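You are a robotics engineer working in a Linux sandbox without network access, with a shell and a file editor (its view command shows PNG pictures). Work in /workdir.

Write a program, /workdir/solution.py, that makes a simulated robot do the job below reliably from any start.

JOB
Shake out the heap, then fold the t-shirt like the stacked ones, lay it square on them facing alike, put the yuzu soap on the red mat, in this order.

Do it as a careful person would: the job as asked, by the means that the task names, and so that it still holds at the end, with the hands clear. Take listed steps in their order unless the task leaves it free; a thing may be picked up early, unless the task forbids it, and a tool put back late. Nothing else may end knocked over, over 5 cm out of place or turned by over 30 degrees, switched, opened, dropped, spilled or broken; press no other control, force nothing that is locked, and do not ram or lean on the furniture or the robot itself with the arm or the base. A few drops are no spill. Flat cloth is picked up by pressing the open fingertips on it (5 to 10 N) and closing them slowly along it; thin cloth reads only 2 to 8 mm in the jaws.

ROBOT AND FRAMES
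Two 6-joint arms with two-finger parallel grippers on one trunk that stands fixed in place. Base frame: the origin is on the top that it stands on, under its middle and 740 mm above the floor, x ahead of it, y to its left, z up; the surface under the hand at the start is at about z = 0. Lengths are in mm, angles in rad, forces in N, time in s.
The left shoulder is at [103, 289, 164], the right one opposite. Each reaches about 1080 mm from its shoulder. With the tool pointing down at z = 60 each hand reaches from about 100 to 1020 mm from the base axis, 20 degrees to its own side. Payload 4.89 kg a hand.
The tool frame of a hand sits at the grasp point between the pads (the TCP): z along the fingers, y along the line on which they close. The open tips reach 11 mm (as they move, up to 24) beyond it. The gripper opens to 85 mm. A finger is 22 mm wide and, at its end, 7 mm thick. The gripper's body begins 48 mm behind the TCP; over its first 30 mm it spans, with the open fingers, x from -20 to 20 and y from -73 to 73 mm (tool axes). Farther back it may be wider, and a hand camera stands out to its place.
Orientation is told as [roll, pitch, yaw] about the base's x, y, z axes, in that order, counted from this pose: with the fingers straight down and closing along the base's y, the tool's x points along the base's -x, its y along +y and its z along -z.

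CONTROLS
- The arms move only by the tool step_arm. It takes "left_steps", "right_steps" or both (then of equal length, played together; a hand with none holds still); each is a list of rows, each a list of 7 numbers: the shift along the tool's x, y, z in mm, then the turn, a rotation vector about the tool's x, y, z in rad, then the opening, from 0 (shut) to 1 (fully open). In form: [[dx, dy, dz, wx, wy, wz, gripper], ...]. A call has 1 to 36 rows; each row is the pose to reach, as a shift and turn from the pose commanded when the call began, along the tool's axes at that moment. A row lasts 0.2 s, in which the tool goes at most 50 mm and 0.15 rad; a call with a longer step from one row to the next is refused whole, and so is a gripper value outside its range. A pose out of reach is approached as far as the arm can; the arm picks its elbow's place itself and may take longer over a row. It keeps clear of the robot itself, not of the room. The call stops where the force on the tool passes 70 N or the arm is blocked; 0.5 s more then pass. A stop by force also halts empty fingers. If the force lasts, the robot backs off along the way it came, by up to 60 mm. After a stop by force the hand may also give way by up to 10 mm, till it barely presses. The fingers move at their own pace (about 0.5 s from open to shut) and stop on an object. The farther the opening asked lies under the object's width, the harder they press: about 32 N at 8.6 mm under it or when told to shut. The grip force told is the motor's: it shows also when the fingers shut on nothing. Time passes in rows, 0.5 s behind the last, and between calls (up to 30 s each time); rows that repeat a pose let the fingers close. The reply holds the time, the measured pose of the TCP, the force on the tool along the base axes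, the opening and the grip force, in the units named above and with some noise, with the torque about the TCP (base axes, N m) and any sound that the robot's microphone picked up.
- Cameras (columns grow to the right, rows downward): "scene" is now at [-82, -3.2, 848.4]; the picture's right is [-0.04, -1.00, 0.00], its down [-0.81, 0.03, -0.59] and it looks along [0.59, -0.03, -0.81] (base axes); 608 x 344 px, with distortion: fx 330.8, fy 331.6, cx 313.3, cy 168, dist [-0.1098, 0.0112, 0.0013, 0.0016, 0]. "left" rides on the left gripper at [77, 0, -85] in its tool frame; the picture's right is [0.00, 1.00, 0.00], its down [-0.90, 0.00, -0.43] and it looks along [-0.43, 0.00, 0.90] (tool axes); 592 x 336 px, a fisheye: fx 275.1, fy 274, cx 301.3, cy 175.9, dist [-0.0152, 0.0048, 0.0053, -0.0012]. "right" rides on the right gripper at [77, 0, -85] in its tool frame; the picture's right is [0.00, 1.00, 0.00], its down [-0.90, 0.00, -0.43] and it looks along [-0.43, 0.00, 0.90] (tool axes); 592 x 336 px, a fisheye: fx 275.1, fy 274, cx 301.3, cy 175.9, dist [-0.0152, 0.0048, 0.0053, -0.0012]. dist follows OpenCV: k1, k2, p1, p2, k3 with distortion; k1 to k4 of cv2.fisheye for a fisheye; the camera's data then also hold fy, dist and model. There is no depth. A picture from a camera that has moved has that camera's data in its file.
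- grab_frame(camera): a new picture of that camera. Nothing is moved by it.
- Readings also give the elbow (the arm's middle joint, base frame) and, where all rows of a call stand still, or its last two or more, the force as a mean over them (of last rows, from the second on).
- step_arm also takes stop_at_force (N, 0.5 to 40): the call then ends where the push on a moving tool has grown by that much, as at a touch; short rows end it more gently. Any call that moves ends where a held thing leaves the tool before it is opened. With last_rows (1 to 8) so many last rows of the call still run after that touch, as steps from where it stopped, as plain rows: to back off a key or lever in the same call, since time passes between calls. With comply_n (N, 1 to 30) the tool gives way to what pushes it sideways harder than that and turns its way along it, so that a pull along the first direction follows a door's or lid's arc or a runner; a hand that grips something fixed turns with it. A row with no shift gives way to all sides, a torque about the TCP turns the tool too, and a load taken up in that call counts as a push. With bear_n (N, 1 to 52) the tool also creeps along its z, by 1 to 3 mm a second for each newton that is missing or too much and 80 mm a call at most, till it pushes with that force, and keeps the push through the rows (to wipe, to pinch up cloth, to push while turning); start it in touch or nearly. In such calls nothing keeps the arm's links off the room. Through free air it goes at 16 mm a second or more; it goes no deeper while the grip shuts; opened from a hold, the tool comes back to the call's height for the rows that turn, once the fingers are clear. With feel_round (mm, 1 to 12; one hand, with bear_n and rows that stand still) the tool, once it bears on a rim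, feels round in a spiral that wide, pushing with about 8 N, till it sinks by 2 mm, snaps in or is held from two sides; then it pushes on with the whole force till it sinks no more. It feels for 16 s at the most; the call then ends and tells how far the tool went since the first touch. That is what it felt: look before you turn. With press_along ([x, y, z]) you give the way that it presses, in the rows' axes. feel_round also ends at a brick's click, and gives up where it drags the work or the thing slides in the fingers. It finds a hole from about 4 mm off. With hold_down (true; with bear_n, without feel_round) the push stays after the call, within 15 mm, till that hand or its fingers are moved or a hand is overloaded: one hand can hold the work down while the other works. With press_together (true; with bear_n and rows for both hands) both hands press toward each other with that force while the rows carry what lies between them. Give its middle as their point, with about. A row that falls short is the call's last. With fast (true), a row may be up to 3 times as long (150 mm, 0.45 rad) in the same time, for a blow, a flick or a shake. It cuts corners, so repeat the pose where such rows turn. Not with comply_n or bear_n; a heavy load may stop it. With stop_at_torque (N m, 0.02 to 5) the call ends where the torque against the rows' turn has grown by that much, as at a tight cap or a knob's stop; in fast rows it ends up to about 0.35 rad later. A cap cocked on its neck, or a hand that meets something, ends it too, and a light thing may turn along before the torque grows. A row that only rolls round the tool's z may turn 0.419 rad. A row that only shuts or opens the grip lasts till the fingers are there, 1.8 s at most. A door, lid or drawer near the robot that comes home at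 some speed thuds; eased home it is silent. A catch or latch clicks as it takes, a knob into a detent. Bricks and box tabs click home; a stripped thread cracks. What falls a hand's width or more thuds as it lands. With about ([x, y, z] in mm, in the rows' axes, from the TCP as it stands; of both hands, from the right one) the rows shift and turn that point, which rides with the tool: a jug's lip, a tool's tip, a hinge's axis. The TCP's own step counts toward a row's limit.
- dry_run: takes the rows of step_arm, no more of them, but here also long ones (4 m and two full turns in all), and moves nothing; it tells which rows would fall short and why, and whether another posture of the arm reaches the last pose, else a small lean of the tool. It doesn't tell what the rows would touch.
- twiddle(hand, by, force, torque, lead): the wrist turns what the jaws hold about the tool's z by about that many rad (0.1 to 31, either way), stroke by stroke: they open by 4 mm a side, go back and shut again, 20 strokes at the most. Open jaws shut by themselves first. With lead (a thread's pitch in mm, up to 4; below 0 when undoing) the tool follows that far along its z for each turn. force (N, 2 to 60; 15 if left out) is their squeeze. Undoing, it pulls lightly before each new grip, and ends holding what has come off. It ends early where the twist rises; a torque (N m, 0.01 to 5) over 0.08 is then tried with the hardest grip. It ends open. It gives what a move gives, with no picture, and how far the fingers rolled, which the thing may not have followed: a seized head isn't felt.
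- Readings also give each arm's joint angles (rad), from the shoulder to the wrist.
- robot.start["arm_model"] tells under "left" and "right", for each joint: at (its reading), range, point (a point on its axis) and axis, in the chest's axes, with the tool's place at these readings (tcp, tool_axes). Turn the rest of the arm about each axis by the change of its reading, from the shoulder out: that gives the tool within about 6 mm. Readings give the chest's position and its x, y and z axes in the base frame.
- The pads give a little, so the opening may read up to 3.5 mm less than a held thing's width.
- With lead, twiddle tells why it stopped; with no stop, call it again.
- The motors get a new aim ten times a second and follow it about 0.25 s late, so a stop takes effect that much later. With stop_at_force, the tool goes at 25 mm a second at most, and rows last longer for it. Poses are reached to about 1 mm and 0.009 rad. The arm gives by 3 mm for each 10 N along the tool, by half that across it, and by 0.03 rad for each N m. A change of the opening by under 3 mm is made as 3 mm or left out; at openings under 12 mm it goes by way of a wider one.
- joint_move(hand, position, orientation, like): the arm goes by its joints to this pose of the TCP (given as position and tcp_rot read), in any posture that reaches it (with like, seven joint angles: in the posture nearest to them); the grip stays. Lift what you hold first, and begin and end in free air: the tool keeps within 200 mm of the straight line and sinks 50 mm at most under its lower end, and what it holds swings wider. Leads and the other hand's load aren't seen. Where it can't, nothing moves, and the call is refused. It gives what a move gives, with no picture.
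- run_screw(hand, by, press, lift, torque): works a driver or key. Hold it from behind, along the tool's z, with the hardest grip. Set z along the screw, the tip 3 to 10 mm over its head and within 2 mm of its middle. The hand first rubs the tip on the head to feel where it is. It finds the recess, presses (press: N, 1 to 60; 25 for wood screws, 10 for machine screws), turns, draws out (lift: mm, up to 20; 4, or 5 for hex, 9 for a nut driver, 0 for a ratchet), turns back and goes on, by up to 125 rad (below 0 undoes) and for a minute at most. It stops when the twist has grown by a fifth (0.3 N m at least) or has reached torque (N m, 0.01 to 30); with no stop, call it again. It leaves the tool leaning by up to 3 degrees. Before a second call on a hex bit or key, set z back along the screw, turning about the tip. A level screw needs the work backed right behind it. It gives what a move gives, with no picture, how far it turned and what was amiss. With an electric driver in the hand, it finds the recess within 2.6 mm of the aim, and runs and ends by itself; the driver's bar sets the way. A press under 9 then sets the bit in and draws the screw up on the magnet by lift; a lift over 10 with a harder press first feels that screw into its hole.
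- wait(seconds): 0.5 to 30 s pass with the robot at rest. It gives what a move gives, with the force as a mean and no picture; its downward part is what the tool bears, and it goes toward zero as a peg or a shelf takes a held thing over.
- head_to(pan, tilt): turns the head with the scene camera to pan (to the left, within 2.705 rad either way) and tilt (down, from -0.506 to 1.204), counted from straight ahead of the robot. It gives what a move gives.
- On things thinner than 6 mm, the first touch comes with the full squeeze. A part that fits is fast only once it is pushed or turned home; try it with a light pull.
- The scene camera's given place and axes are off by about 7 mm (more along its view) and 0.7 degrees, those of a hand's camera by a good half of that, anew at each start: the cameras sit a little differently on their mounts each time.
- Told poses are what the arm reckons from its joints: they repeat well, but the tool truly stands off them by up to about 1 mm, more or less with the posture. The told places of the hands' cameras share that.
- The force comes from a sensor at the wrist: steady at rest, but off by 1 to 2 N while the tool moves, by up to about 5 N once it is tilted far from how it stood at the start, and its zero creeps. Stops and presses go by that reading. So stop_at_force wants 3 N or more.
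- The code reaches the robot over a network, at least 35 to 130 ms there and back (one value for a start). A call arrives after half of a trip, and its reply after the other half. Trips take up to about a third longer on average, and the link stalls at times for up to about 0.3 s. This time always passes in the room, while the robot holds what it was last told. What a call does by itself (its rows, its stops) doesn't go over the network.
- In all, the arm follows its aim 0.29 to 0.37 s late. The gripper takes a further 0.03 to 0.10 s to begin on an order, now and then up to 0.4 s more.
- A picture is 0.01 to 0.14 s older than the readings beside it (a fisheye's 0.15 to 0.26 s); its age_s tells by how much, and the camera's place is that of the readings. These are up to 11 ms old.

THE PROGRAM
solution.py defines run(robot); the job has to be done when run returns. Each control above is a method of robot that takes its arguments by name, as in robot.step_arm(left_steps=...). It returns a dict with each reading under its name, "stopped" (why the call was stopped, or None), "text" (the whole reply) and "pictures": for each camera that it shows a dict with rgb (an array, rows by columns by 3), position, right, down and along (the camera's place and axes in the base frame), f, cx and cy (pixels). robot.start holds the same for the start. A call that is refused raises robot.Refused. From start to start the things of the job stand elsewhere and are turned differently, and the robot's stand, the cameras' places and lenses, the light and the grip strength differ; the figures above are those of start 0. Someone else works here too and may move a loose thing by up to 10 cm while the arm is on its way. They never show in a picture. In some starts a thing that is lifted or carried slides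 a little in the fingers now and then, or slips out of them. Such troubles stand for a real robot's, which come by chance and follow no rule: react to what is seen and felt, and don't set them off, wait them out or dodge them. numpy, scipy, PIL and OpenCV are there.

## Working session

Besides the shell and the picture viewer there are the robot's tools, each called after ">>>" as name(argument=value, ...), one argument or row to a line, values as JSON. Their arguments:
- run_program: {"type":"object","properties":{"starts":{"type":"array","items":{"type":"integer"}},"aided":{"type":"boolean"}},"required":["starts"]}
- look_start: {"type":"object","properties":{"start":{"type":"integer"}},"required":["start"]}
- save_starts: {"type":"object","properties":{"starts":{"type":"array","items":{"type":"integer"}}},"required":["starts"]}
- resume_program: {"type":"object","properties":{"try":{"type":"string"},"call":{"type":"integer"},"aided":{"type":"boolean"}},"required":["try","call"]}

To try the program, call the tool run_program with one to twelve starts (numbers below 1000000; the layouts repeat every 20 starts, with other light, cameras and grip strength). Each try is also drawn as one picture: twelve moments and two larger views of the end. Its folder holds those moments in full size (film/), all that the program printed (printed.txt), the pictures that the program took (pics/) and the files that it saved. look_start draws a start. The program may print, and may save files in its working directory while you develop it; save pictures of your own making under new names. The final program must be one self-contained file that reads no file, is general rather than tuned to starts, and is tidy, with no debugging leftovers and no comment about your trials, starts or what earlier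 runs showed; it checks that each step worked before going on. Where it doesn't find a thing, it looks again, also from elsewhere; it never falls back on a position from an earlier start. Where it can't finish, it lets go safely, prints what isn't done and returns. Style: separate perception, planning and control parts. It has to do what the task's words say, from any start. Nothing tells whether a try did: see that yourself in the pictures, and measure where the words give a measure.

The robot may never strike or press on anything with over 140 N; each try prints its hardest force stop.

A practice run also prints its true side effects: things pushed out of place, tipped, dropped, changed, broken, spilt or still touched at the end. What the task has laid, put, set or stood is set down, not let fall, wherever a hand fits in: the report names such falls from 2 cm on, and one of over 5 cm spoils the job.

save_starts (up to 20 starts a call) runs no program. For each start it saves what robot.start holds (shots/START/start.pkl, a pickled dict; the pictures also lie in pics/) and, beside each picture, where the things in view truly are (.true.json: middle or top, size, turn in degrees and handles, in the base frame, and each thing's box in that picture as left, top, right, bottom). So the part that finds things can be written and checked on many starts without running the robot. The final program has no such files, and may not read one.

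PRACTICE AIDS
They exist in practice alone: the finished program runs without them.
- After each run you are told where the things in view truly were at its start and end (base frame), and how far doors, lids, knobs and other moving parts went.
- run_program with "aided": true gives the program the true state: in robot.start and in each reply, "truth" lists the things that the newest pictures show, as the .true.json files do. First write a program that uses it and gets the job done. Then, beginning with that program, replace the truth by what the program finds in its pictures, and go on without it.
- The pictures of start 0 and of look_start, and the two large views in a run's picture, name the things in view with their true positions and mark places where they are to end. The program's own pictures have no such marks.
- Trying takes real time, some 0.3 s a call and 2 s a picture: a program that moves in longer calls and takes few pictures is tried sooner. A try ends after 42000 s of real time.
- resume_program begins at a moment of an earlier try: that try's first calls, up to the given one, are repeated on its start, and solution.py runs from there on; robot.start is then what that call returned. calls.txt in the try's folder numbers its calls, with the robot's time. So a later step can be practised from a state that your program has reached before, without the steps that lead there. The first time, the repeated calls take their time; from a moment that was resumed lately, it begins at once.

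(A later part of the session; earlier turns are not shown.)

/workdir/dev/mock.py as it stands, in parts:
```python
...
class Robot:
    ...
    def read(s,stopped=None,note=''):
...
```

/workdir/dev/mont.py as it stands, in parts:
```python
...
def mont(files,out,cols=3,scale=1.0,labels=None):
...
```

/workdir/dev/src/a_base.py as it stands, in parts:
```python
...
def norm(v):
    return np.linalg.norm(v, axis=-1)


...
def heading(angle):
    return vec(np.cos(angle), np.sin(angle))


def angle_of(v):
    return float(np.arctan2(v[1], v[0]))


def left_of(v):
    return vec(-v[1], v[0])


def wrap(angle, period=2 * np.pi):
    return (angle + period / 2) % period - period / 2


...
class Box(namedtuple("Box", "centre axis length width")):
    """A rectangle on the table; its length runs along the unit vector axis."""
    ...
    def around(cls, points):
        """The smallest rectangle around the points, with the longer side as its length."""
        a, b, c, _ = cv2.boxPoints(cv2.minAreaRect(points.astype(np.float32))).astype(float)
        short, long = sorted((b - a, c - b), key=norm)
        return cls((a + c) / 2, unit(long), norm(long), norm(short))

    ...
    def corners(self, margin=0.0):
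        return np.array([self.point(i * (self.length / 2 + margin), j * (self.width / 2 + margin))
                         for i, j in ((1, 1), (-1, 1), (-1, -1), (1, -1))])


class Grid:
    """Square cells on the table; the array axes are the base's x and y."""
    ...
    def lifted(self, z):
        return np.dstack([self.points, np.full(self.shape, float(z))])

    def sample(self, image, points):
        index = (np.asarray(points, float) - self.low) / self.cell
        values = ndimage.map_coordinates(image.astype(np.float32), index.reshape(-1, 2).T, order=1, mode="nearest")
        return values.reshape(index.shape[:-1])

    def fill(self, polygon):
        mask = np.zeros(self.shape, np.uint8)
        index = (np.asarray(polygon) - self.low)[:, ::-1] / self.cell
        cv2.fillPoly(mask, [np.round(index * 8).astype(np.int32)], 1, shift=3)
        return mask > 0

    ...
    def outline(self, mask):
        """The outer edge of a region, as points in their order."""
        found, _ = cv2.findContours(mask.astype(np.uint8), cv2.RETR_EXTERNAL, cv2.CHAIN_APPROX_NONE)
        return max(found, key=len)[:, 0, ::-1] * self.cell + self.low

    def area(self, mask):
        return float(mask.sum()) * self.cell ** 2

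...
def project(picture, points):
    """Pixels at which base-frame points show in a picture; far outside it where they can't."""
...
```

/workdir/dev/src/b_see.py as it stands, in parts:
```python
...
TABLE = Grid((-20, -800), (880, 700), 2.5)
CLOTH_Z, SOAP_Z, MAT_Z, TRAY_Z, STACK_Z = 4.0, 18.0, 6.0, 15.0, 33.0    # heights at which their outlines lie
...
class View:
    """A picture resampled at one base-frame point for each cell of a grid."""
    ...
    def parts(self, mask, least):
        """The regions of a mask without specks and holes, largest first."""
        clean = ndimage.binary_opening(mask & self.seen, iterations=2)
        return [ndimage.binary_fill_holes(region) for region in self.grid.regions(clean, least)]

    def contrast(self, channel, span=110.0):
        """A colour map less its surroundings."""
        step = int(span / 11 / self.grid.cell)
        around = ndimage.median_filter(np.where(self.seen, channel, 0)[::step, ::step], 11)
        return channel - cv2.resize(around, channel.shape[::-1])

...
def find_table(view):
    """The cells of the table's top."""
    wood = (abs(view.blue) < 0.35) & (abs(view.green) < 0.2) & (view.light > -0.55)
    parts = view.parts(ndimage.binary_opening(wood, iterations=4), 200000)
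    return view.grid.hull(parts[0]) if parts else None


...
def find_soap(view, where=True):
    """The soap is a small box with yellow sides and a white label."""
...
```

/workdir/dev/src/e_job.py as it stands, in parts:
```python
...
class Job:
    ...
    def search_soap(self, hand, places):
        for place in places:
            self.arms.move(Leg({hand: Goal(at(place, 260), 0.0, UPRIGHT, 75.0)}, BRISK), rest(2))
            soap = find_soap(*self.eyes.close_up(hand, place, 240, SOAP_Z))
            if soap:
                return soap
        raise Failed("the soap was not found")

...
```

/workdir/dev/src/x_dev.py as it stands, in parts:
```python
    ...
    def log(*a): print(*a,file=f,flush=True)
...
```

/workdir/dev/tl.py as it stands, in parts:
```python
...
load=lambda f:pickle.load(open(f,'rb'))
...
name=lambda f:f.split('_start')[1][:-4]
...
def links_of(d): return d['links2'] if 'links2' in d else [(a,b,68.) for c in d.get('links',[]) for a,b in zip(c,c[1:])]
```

```bash
cd /workdir; for d in runs/020_* runs/017_*; do echo -n "${d##*_} "; grep -B1 "= find_soap" $d/log.txt | grep "find_soap" | sed -E 's/= find_soap \(\[ *([-0-9]+)[.0-9]* +([-0-9]+)[.0-9 ]*\] \[[^]]*\] ([0-9]+)[.0-9]* ([0-9]+).*/\1,\2:\3x\4/; s/= find_soap //' | tr '\n' ' '; echo; done; set -f; python3 dev/pv.py /tmp/a.png 3 0.85 '020_start69/*soap*'
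```

```text
start60 681,375:83x60 683,380:63x44 682,378:58x38 682,378:61x40 161,-167:62x44 159,-166:62x44 160,-166:64x41 160,-166:67x40 531,-525:61x40 
start61 648,402:77x67 659,412:62x46 658,411:61x40 660,410:61x40 557,370:64x46 558,370:61x39 559,370:61x39 431,311:64x44 431,311:61x40 432,311:60x39 162,-166:63x43 159,-164:62x42 161,-165:65x40 160,-165:69x41 451,-519:61x39 
start62 656,436:82x68 653,443:57x41 656,442:58x38 656,443:57x39 159,-169:57x38 161,-169:59x37 162,-169:66x40 162,-169:69x40 419,-526:62x40 
start63 514,392:88x58 532,390:62x46 530,389:61x40 492,336:63x40 483,321:63x40 484,322:63x40 165,-170:61x41 163,-169:61x42 164,-170:66x40 164,-169:69x40 516,-541:61x39 
start66 546,306:83x54 559,323:64x45 556,324:58x39 556,323:61x40 161,-168:60x43 160,-166:63x43 161,-166:66x40 160,-166:69x40 504,-558:61x40 
start67 576,340:86x51 567,340:62x43 567,340:60x40 568,340:62x39 158,-169:63x44 160,-168:62x43 159,-168:65x40 159,-167:68x41 441,-549:61x39 
start68 605,473:86x58 620,489:62x46 616,486:59x40 616,486:60x40 161,-163:61x44 161,-165:63x44 159,-163:66x41 160,-164:69x41 548,-525:61x40 
start69 584,475:74x67 579,464:56x41 None 683,586:63x42 579,459:61x39 682,583:62x42 582,463:57x37 584,453:44x33 674,568:42x33 577,463:79x46 None None None None 453,333:57x44 452,333:59x39 None None None 165,-160:44x40 161,-167:56x41 None None 428,-548:61x40 
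start71 494,534:80x56 508,541:57x43 514,541:61x34 511,540:65x40 153,-168:56x40 156,-169:62x43 157,-170:66x41 157,-170:69x40 475,-473:61x40 
start72 514,505:72x67 518,497:60x46 518,495:61x40 518,498:67x39 158,-171:56x43 158,-168:63x44 158,-168:63x41 158,-169:69x40 549,-467:62x39 
start75 559,319:81x63 562,309:60x45 562,306:59x40 562,306:60x40 162,-170:63x42 163,-170:62x43 163,-168:65x40 162,-168:68x41 499,-507:62x40 
start76 603,391:74x69 611,389:60x45 612,388:59x40 662,420:63x45 679,429:60x40 678,428:60x40 159,-166:62x44 162,-167:63x43 162,-165:66x40 161,-164:69x41 521,-529:62x41 
start40 689,377:91x60 686,379:60x42 682,377:58x40 681,377:60x40 164,-168:62x42 163,-167:63x43 162,-167:67x40 161,-167:69x40 537,-524:62x40 
start42 656,440:80x67 656,442:57x42 656,440:59x38 655,439:64x39 161,-167:55x40 161,-168:58x44 162,-164:58x39 None 158,-168:55x40 163,-164:57x39 None 414,-524:61x40 
start44 650,299:75x68 None None 659,297:58x35 658,293:60x39 650,312:42x27 657,297:59x46 None 160,-169:56x42 157,-171:56x40 162,-169:56x38 None 422,-498:62x40 
start45 612,440:85x62 602,447:59x42 606,445:58x37 605,446:66x40 159,-171:55x40 164,-170:61x44 164,-168:58x39 163,-169:68x40 513,-487:61x40 
start48 608,474:70x50 618,490:60x44 617,487:60x39 617,488:64x41 160,-168:62x44 
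start50 605,379:75x61 610,394:60x44 609,390:59x39 609,390:62x39 162,-167:55x39 160,-167:59x41 162,-167:62x39 161,-166:68x40 494,-517:62x40 
start51 505,542:79x61 510,542:59x45 511,539:65x38 510,540:67x39 160,-169:61x44 
start53 517,386:70x67 527,387:62x44 527,386:60x40 528,386:64x40 160,-166:60x43 159,-168:63x44 158,-168:66x40 218,-198:44x42 223,-183:62x47 223,-183:68x41 457,-443:60x39 
start54 577,407:76x70 563,402:63x43 562,401:61x40 604,364:75x37 622,353:67x40 621,352:62x39 509,325:61x42 510,325:60x39 510,325:59x38 361,265:63x43 362,265:60x40 363,265:60x40 164,-168:61x44 164,-168:61x43 164,-167:64x40 164,-166:67x41 309,-640:60x40 
start56 593,383:73x68 611,390:63x46 611,388:61x40 612,388:61x40 163,-169:63x44 
start57 666,455:93x47 686,465:63x43 686,462:59x40 685,461:59x40 160,-164:62x42 161,-164:63x42 161,-165:66x40 161,-165:69x40 525,-468:63x40 
start59 621,328:85x58 619,322:61x44 618,318:59x40 618,318:62x40 162,-167:63x45 161,-169:62x44 164,-167:61x40 163,-167:65x40 536,-526:62x41 
```

View /tmp/a.png

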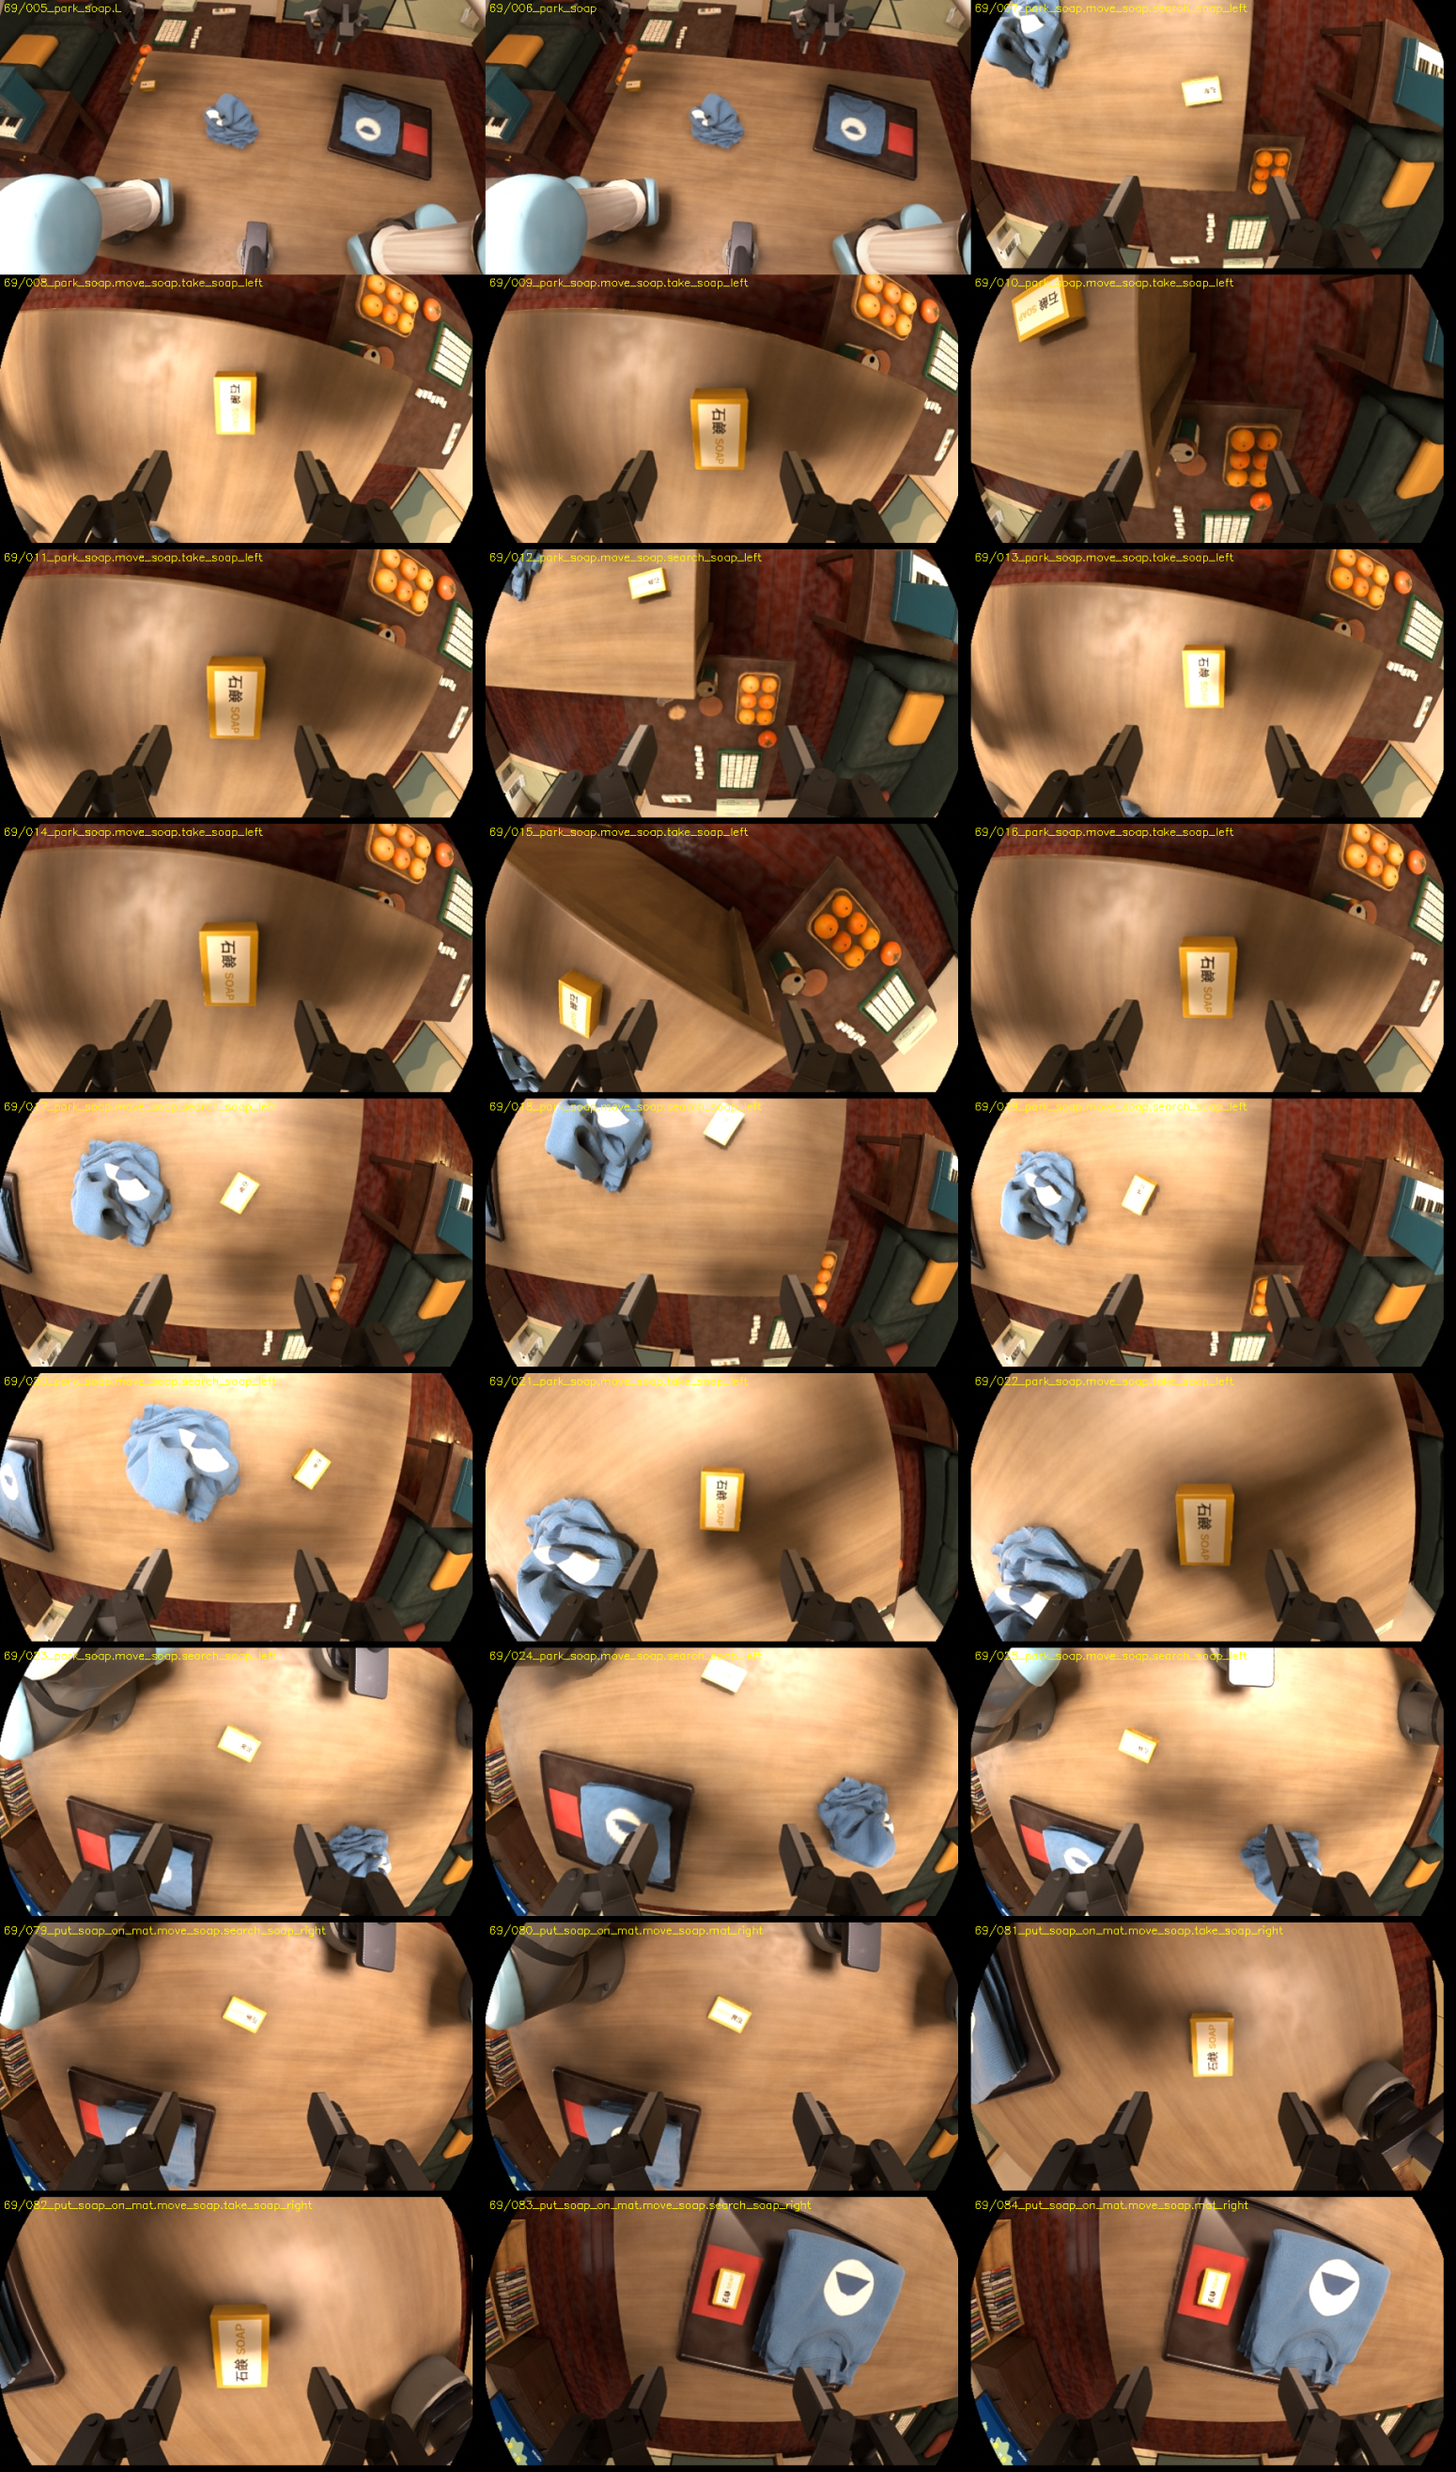

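```bash
cd /workdir/dev; cat > soapset.py <<'E'
from tl import *
import re
def soapset():
    out=[]
    for run in('010','011','013','017','020','021','022','023'):
      for dd in sorted(glob.glob(f'/workdir/runs/{run}_start*')):
        try: L=open(dd+'/log.txt').read().split('\n')
        except: continue
        table=None
        for i,l in enumerate(L[:-1]):
            if l.startswith('PIC') and l.split()[1].endswith('survey_scene'):
                sv=load(dd+'/'+l.split()[1]+'.pkl'); table=find_table(View(sv['pic'],TABLE,TABLE.lifted(0),links_of(sv)))
            if l.startswith('PIC') and L[i+1].startswith('= find_soap'):
                f=dd+'/'+l.split()[1]+'.pkl';d=load(f);cam=f[:-4].split('_')[-1]
                if cam=='scene': g=TABLE; table=TABLE.fill(TABLE.outline(table)+d['err'][:2]) if 'err' in d else table
                else:
                    c=np.array(d['reading'][cam+'_position'][:2]);r=240 if 'search' in f else 170;g=Grid(c-r,c+r,1.5)
                t=d['truth'].get('yuzu soap')
                out.append(dict(f=f,pic=d['pic'],links=links_of(d),low=g.low,high=g.points[-1,-1]+.1,cell=g.cell,table=table,true=t and (np.array(t['centre'][:2]),t['yaw'])))
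    return out
if __name__=='__main__':
    S=soapset();pickle.dump(S,open('/tmp/soapset.pkl','wb'));print(len(S),sum(s['true'] is not None for s in S))
E
python3 soapset.py; nproc; ls ../shots | wc -l
cat > /tmp/s1.py <<'E'
import sys;sys.path.insert(0,'/workdir/dev')
from tl import *
S=pickle.load(open('/tmp/soapset.pkl','rb'));ims=[];labs=[]
for s in S:
    g=Grid(s['low'],s['high'],s['cell']);v=View(s['pic'],g,g.lifted(SOAP_Z),s['links']);r=find_soap(v,TABLE.sample(s['table'],g.points)>.5)
    if r is None or (g.cell<2 and (abs(r.length-62)>9 or abs(r.width-41)>7)):
        c=s['true'][0] if s['true'] else (g.low+s['high'])/2;G2=Grid(c-70,c+70,1.);px=project(s['pic'],G2.lifted(SOAP_Z)).astype(np.float32)
        im=cv2.remap(s['pic']['rgb'],px[...,0],px[...,1],cv2.INTER_LINEAR)[...,::-1]
        ch=[np.clip(128+k*g.sample(v.contrast(m),G2.points),0,255).astype(np.uint8) for m,k in((v.blue-v.green,300),(v.green,600),(v.light,250))]
        ims.append(np.hstack([im]+[np.dstack([c]*3) for c in ch]));labs.append(name(s['f'])[:8]+(' None' if r is None else ' %dx%d'%(r.length,r.width)))
print(len(ims));mont(ims[:39],'/tmp/a.png',3,1,labs[:39])
E
python3 /tmp/s1.py
```

```text
405 272
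2
40
35
```

View /tmp/a.png

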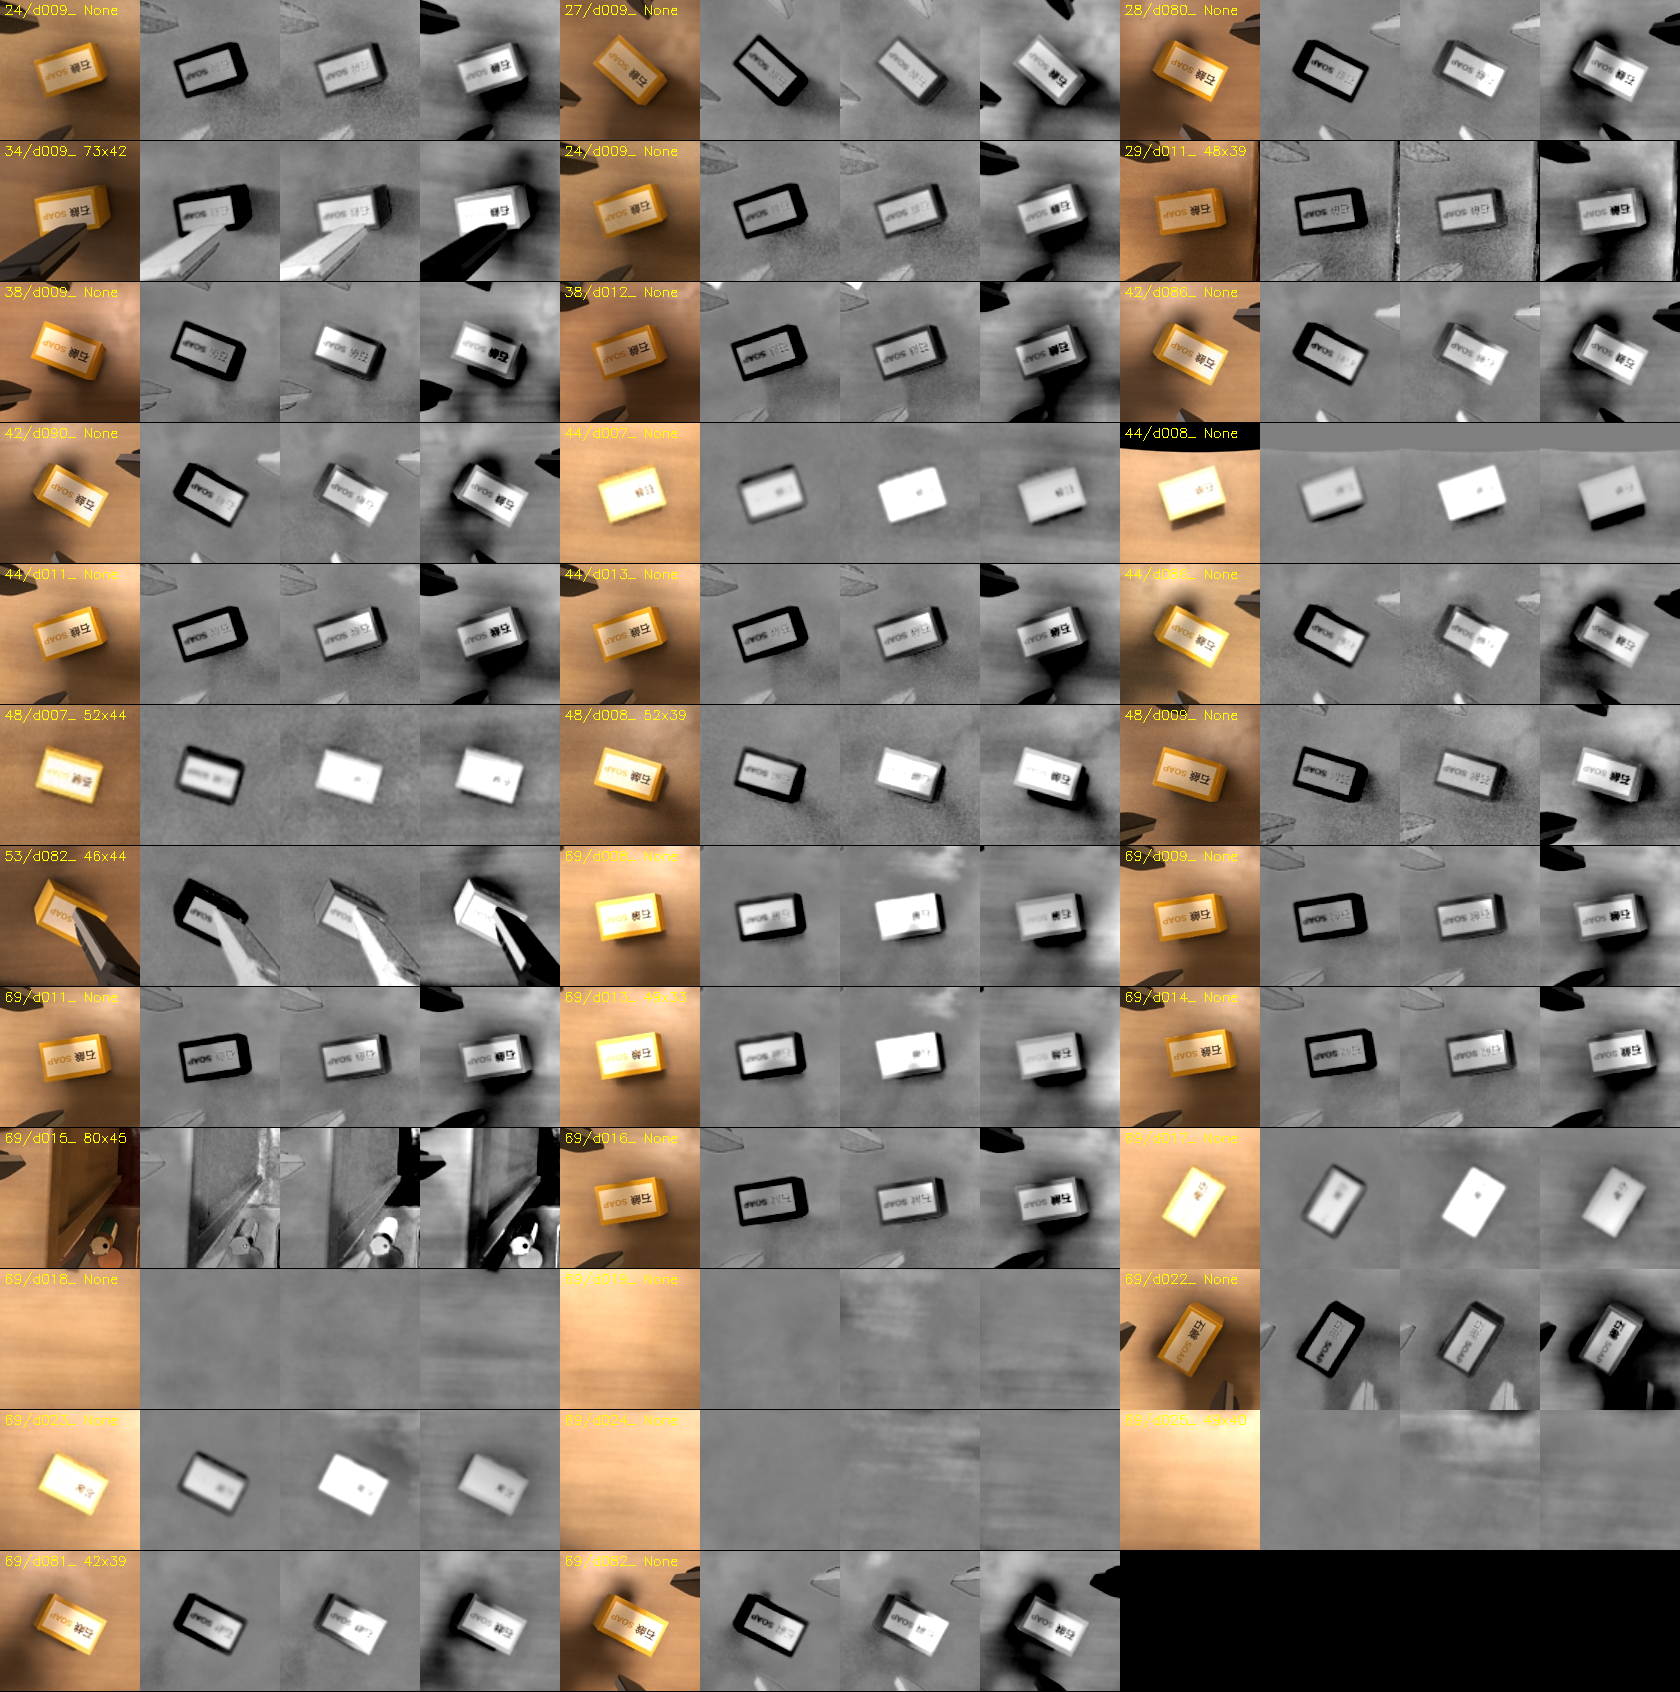

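```bash
cd /workdir/dev; cat > /tmp/s2.py <<'E'
import sys;sys.path.insert(0,'/workdir/dev')
from tl import *
old=find_soap
def find_soap(view, where=True):
    """The soap is a small box with a pale label in a yellow frame; in glaring light the frame pales too."""
    def above(channel):
        return np.minimum(channel, view.contrast(channel))

    yellow, light = above(view.green - view.blue), view.contrast(view.light)
    frame = (yellow > 0.2) & (view.green > -0.3) & (light > -0.25)
    label = (above(view.green) > 0.12) & (light > 0.15) & (yellow > -0.6)
    body = ndimage.binary_fill_holes(ndimage.binary_closing((frame | label) & where, iterations=2))
    for part in view.parts(body, 1000):
        box = Box.around(view.grid.points[part])
        rim = ndimage.binary_dilation(part, iterations=2) & (yellow > 0.08) & (light > -0.05)
        if 45 < box.length < 105 and 22 < box.width < 80 and view.grid.area(rim) > 100:
            return box
    return None
S=pickle.load(open('/tmp/soapset.pkl','rb'))
rng=np.random.default_rng(int(sys.argv[1]));ims=[];labs=[];E=[];bad={0:0,1:0};oldbad=0
for s in S:
    g=Grid(s['low'],s['high'],s['cell']);W=TABLE.sample(s['table'],g.points)>.5;ref=s['true'] and s['true'][0]
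    for aug in(0,1):
        p=dict(s['pic'])
        if aug: k=rng.uniform(-.12,.12);gain=np.exp(rng.uniform(-.3,.25));p['rgb']=np.clip(p['rgb']*gain*np.exp([k,rng.uniform(-.04,.04),-k])+rng.normal(0,2,p['rgb'].shape),0,255).astype(np.uint8)
        v=View(p,g,g.lifted(SOAP_Z),s['links']);r=find_soap(v,W)
        if ref is None and r: ref=r.centre
        tol=12 if g.cell<2 else 35
        ok=r is not None and norm(r.centre-ref)<tol and (g.cell>2 or (abs(r.length-63)<12 and abs(r.width-42)<8))
        if aug: o=old(v,W);oldbad+=not(o and ref is not None and norm(o.centre-ref)<tol)
        if ok and s['true'] and g.cell<2:
            a=heading(np.radians(s['true'][1]+90));e=r.centre-ref;E.append((e@a,e@left_of(a),np.degrees(wrap(angle_of(r.axis)-angle_of(a),np.pi/2))))
        if not ok:
            bad[aug]+=1;im=p['rgb'][...,::-1].copy()
            if r: cv2.polylines(im,[project(p,np.c_[r.corners(),[18]*4]).astype(np.int32)],True,(0,255,0))
            ims.append(im);labs.append(name(s['f'])[:8]+' aug'*aug+(' None' if r is None else ' %dx%d e%d'%(r.length,r.width,norm(r.centre-ref))))
print(bad,oldbad,np.std(E,0),np.abs(E).max(0));mont(ims[:30],'/tmp/a.png',5,.6,labs[:30])
E
time python3 /tmp/s2.py 0
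```

```text
{0: 26, 1: 24} 43 [1.3 1.8 0.7] [4.  7.8 2.5]
real	0m39.712s
user	0m38.758s
sys	0m1.518s
```

View /tmp/a.png

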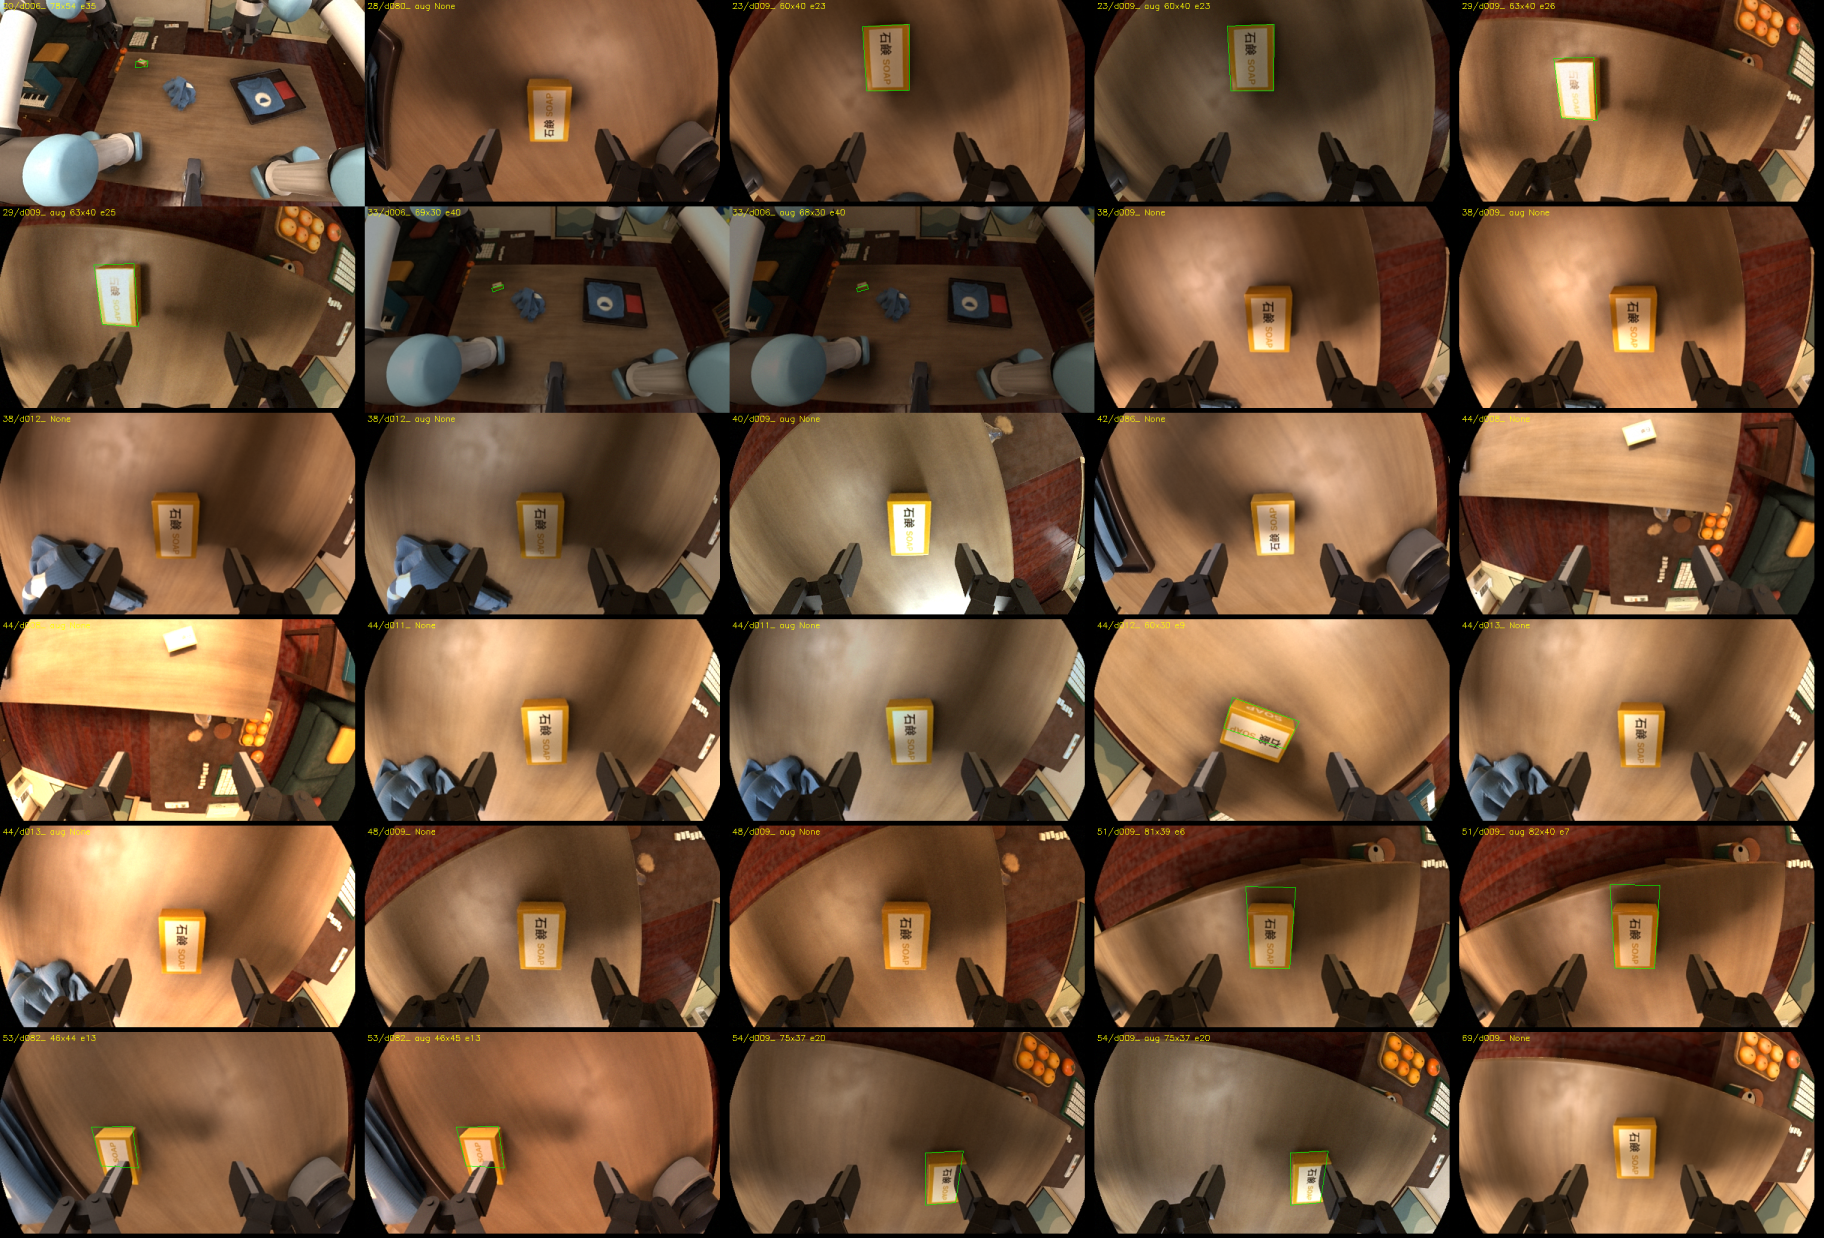

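```bash
cd /workdir/dev; python3 - <<'E'
t=open('/tmp/s2.py').read()
t=t.replace("frame = (yellow > 0.2) & (view.green > -0.3) & (light > -0.25)","frame = (yellow > 0.2 + 0.3 * np.maximum(-light, 0)) & (view.green > -0.35) & (light > -0.8)")
open('/tmp/s2.py','w').write(t)
E
python3 /tmp/s2.py 0
```

```text
{0: 13, 1: 18} 42 [1.3 1.3 0.6] [3.9 7.8 2.4]
```

View /tmp/a.png

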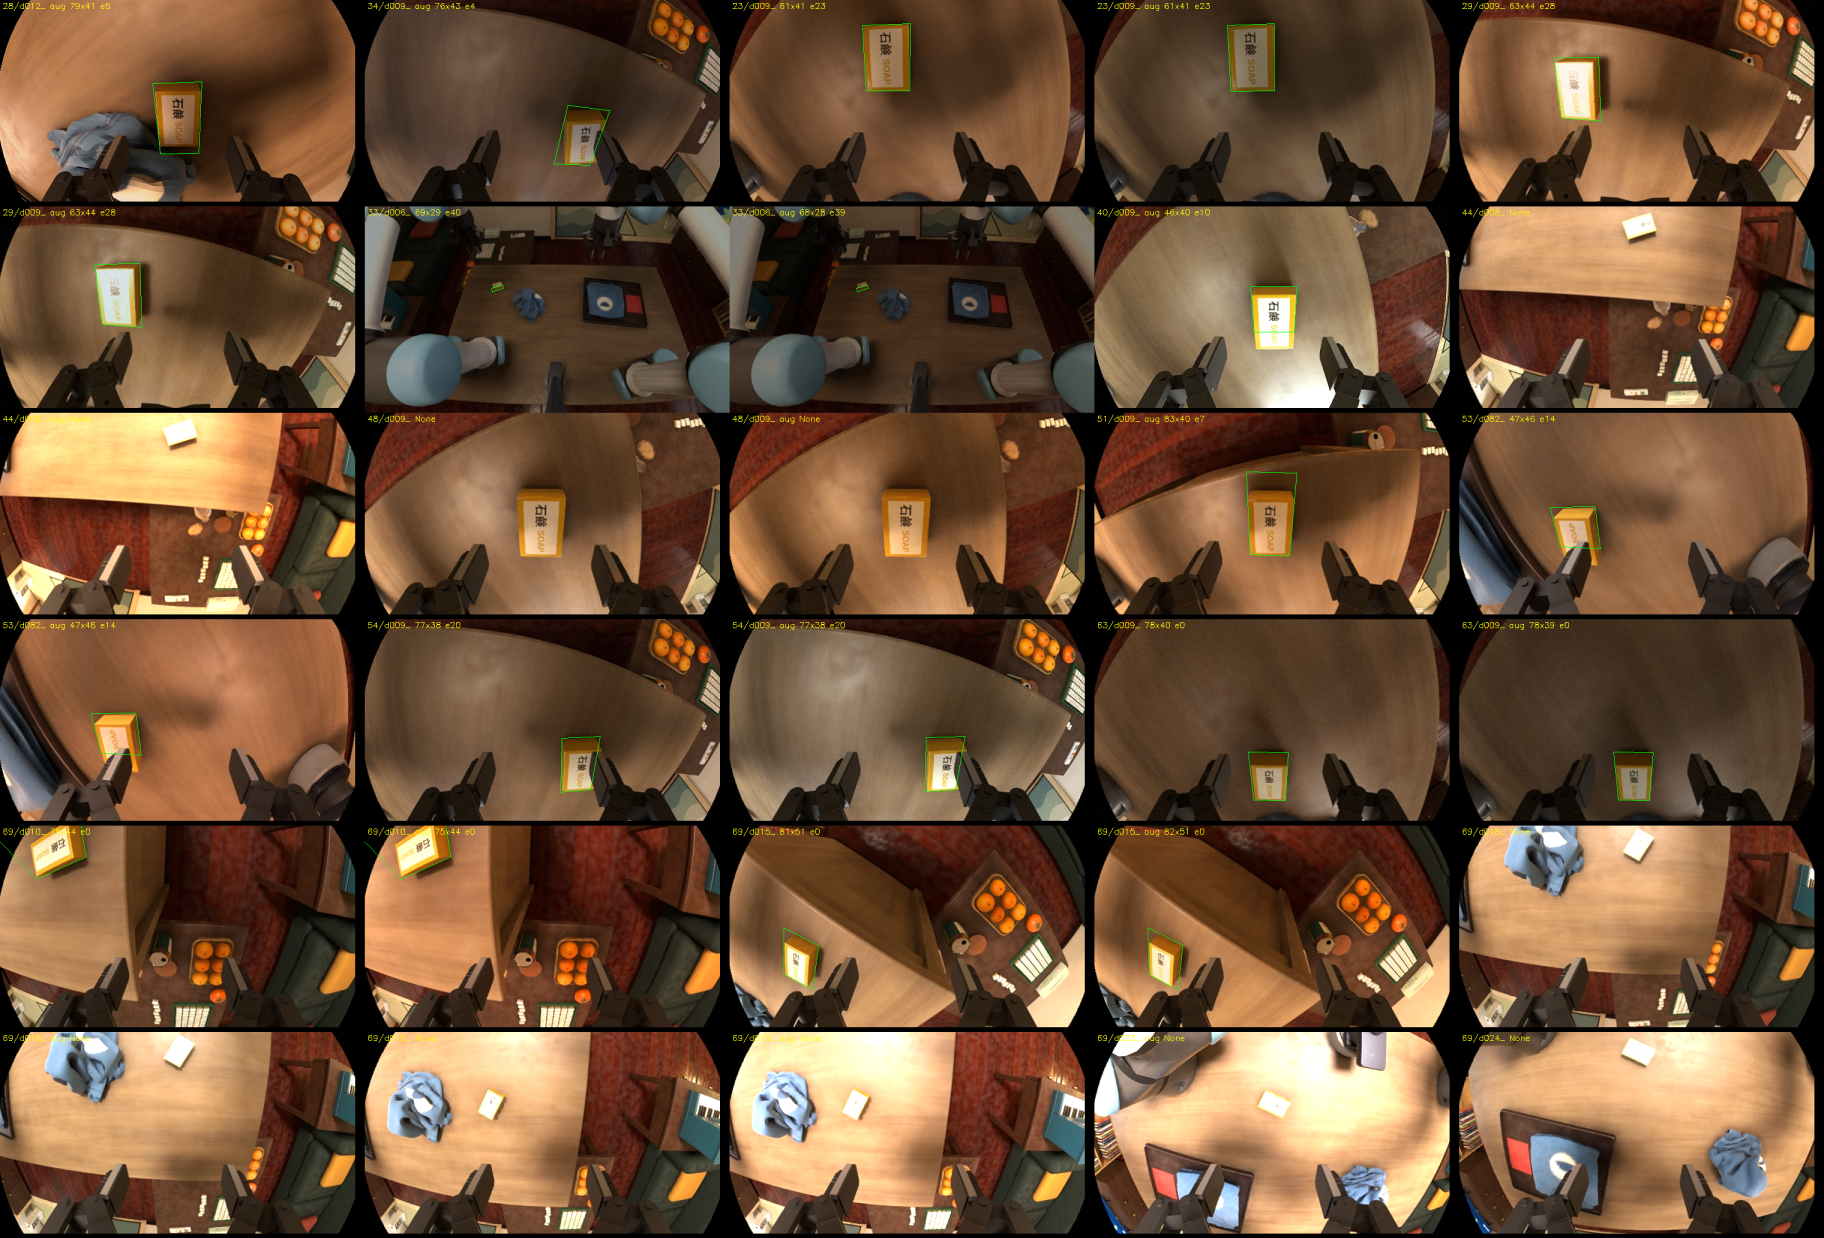

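```bash
cd /workdir/dev; python3 - <<'E'
t=open('/tmp/s2.py').read()
t=t.replace("label = (above(view.green) > 0.12) & (light > 0.15) & (yellow > -0.6)","label = (view.contrast(view.green) > 0.09) & (view.green > 0) & (light > 0.18) & (yellow > -0.6)")
t+="print(labs)\n"
open('/tmp/s3.py','w').write(t)
open('/tmp/s2.py','a').write("print(labs)\n")
E
python3 /tmp/s2.py 1 & python3 /tmp/s3.py 1 > /tmp/o3; wait; cat /tmp/o3
```

```text
{0: 13, 1: 17} 40 [1.3 1.3 0.5] [4.1 7.8 1.8]
['28/d012_ aug 86x49 e8', '34/d009_ aug 76x43 e4', '23/d009_ 61x41 e23', '23/d009_ aug 61x41 e23', '29/d009_ 63x44 e28', '29/d009_ aug 63x44 e28', '33/d006_ 69x29 e40', '33/d006_ aug 72x30 e40', '44/d008_ None', '44/d008_ aug None', '48/d009_ None', '48/d009_ aug None', '51/d006_ aug None', '51/d008_ aug 83x40 e8', '53/d082_ 47x46 e14', '53/d082_ aug 47x46 e14', '54/d009_ 77x38 e20', '54/d009_ aug 77x38 e20', '63/d009_ 78x40 e0', '63/d009_ aug 79x40 e0', '69/d010_ 75x44 e0', '69/d010_ aug 75x44 e0', '69/d015_ 81x51 e0', '69/d015_ aug 81x51 e0', '69/d018_ None', '69/d018_ aug None', '69/d019_ None', '69/d019_ aug None', '69/d024_ None', '69/d024_ aug None']
{0: 11, 1: 15} 40 [1.3 1.5 0.5] [4.1 8.8 1.6]
['28/d012_ aug 86x49 e8', '34/d009_ aug 76x43 e4', '23/d009_ 61x41 e23', '23/d009_ aug 61x41 e23', '29/d009_ 64x45 e27', '29/d009_ aug 63x45 e27', '44/d008_ None', '44/d008_ aug None', '44/d009_ aug None', '51/d008_ aug 83x40 e8', '53/d082_ 47x46 e14', '53/d082_ aug 47x46 e14', '54/d009_ 77x38 e20', '54/d009_ aug 77x38 e20', '63/d009_ 78x40 e0', '63/d009_ aug 79x40 e0', '69/d010_ 75x44 e0', '69/d010_ aug 75x44 e0', '69/d015_ 82x51 e0', '69/d015_ aug 83x51 e0', '69/d018_ None', '69/d018_ aug None', '69/d019_ None', '69/d019_ aug None', '69/d024_ None', '69/d024_ aug None']
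```

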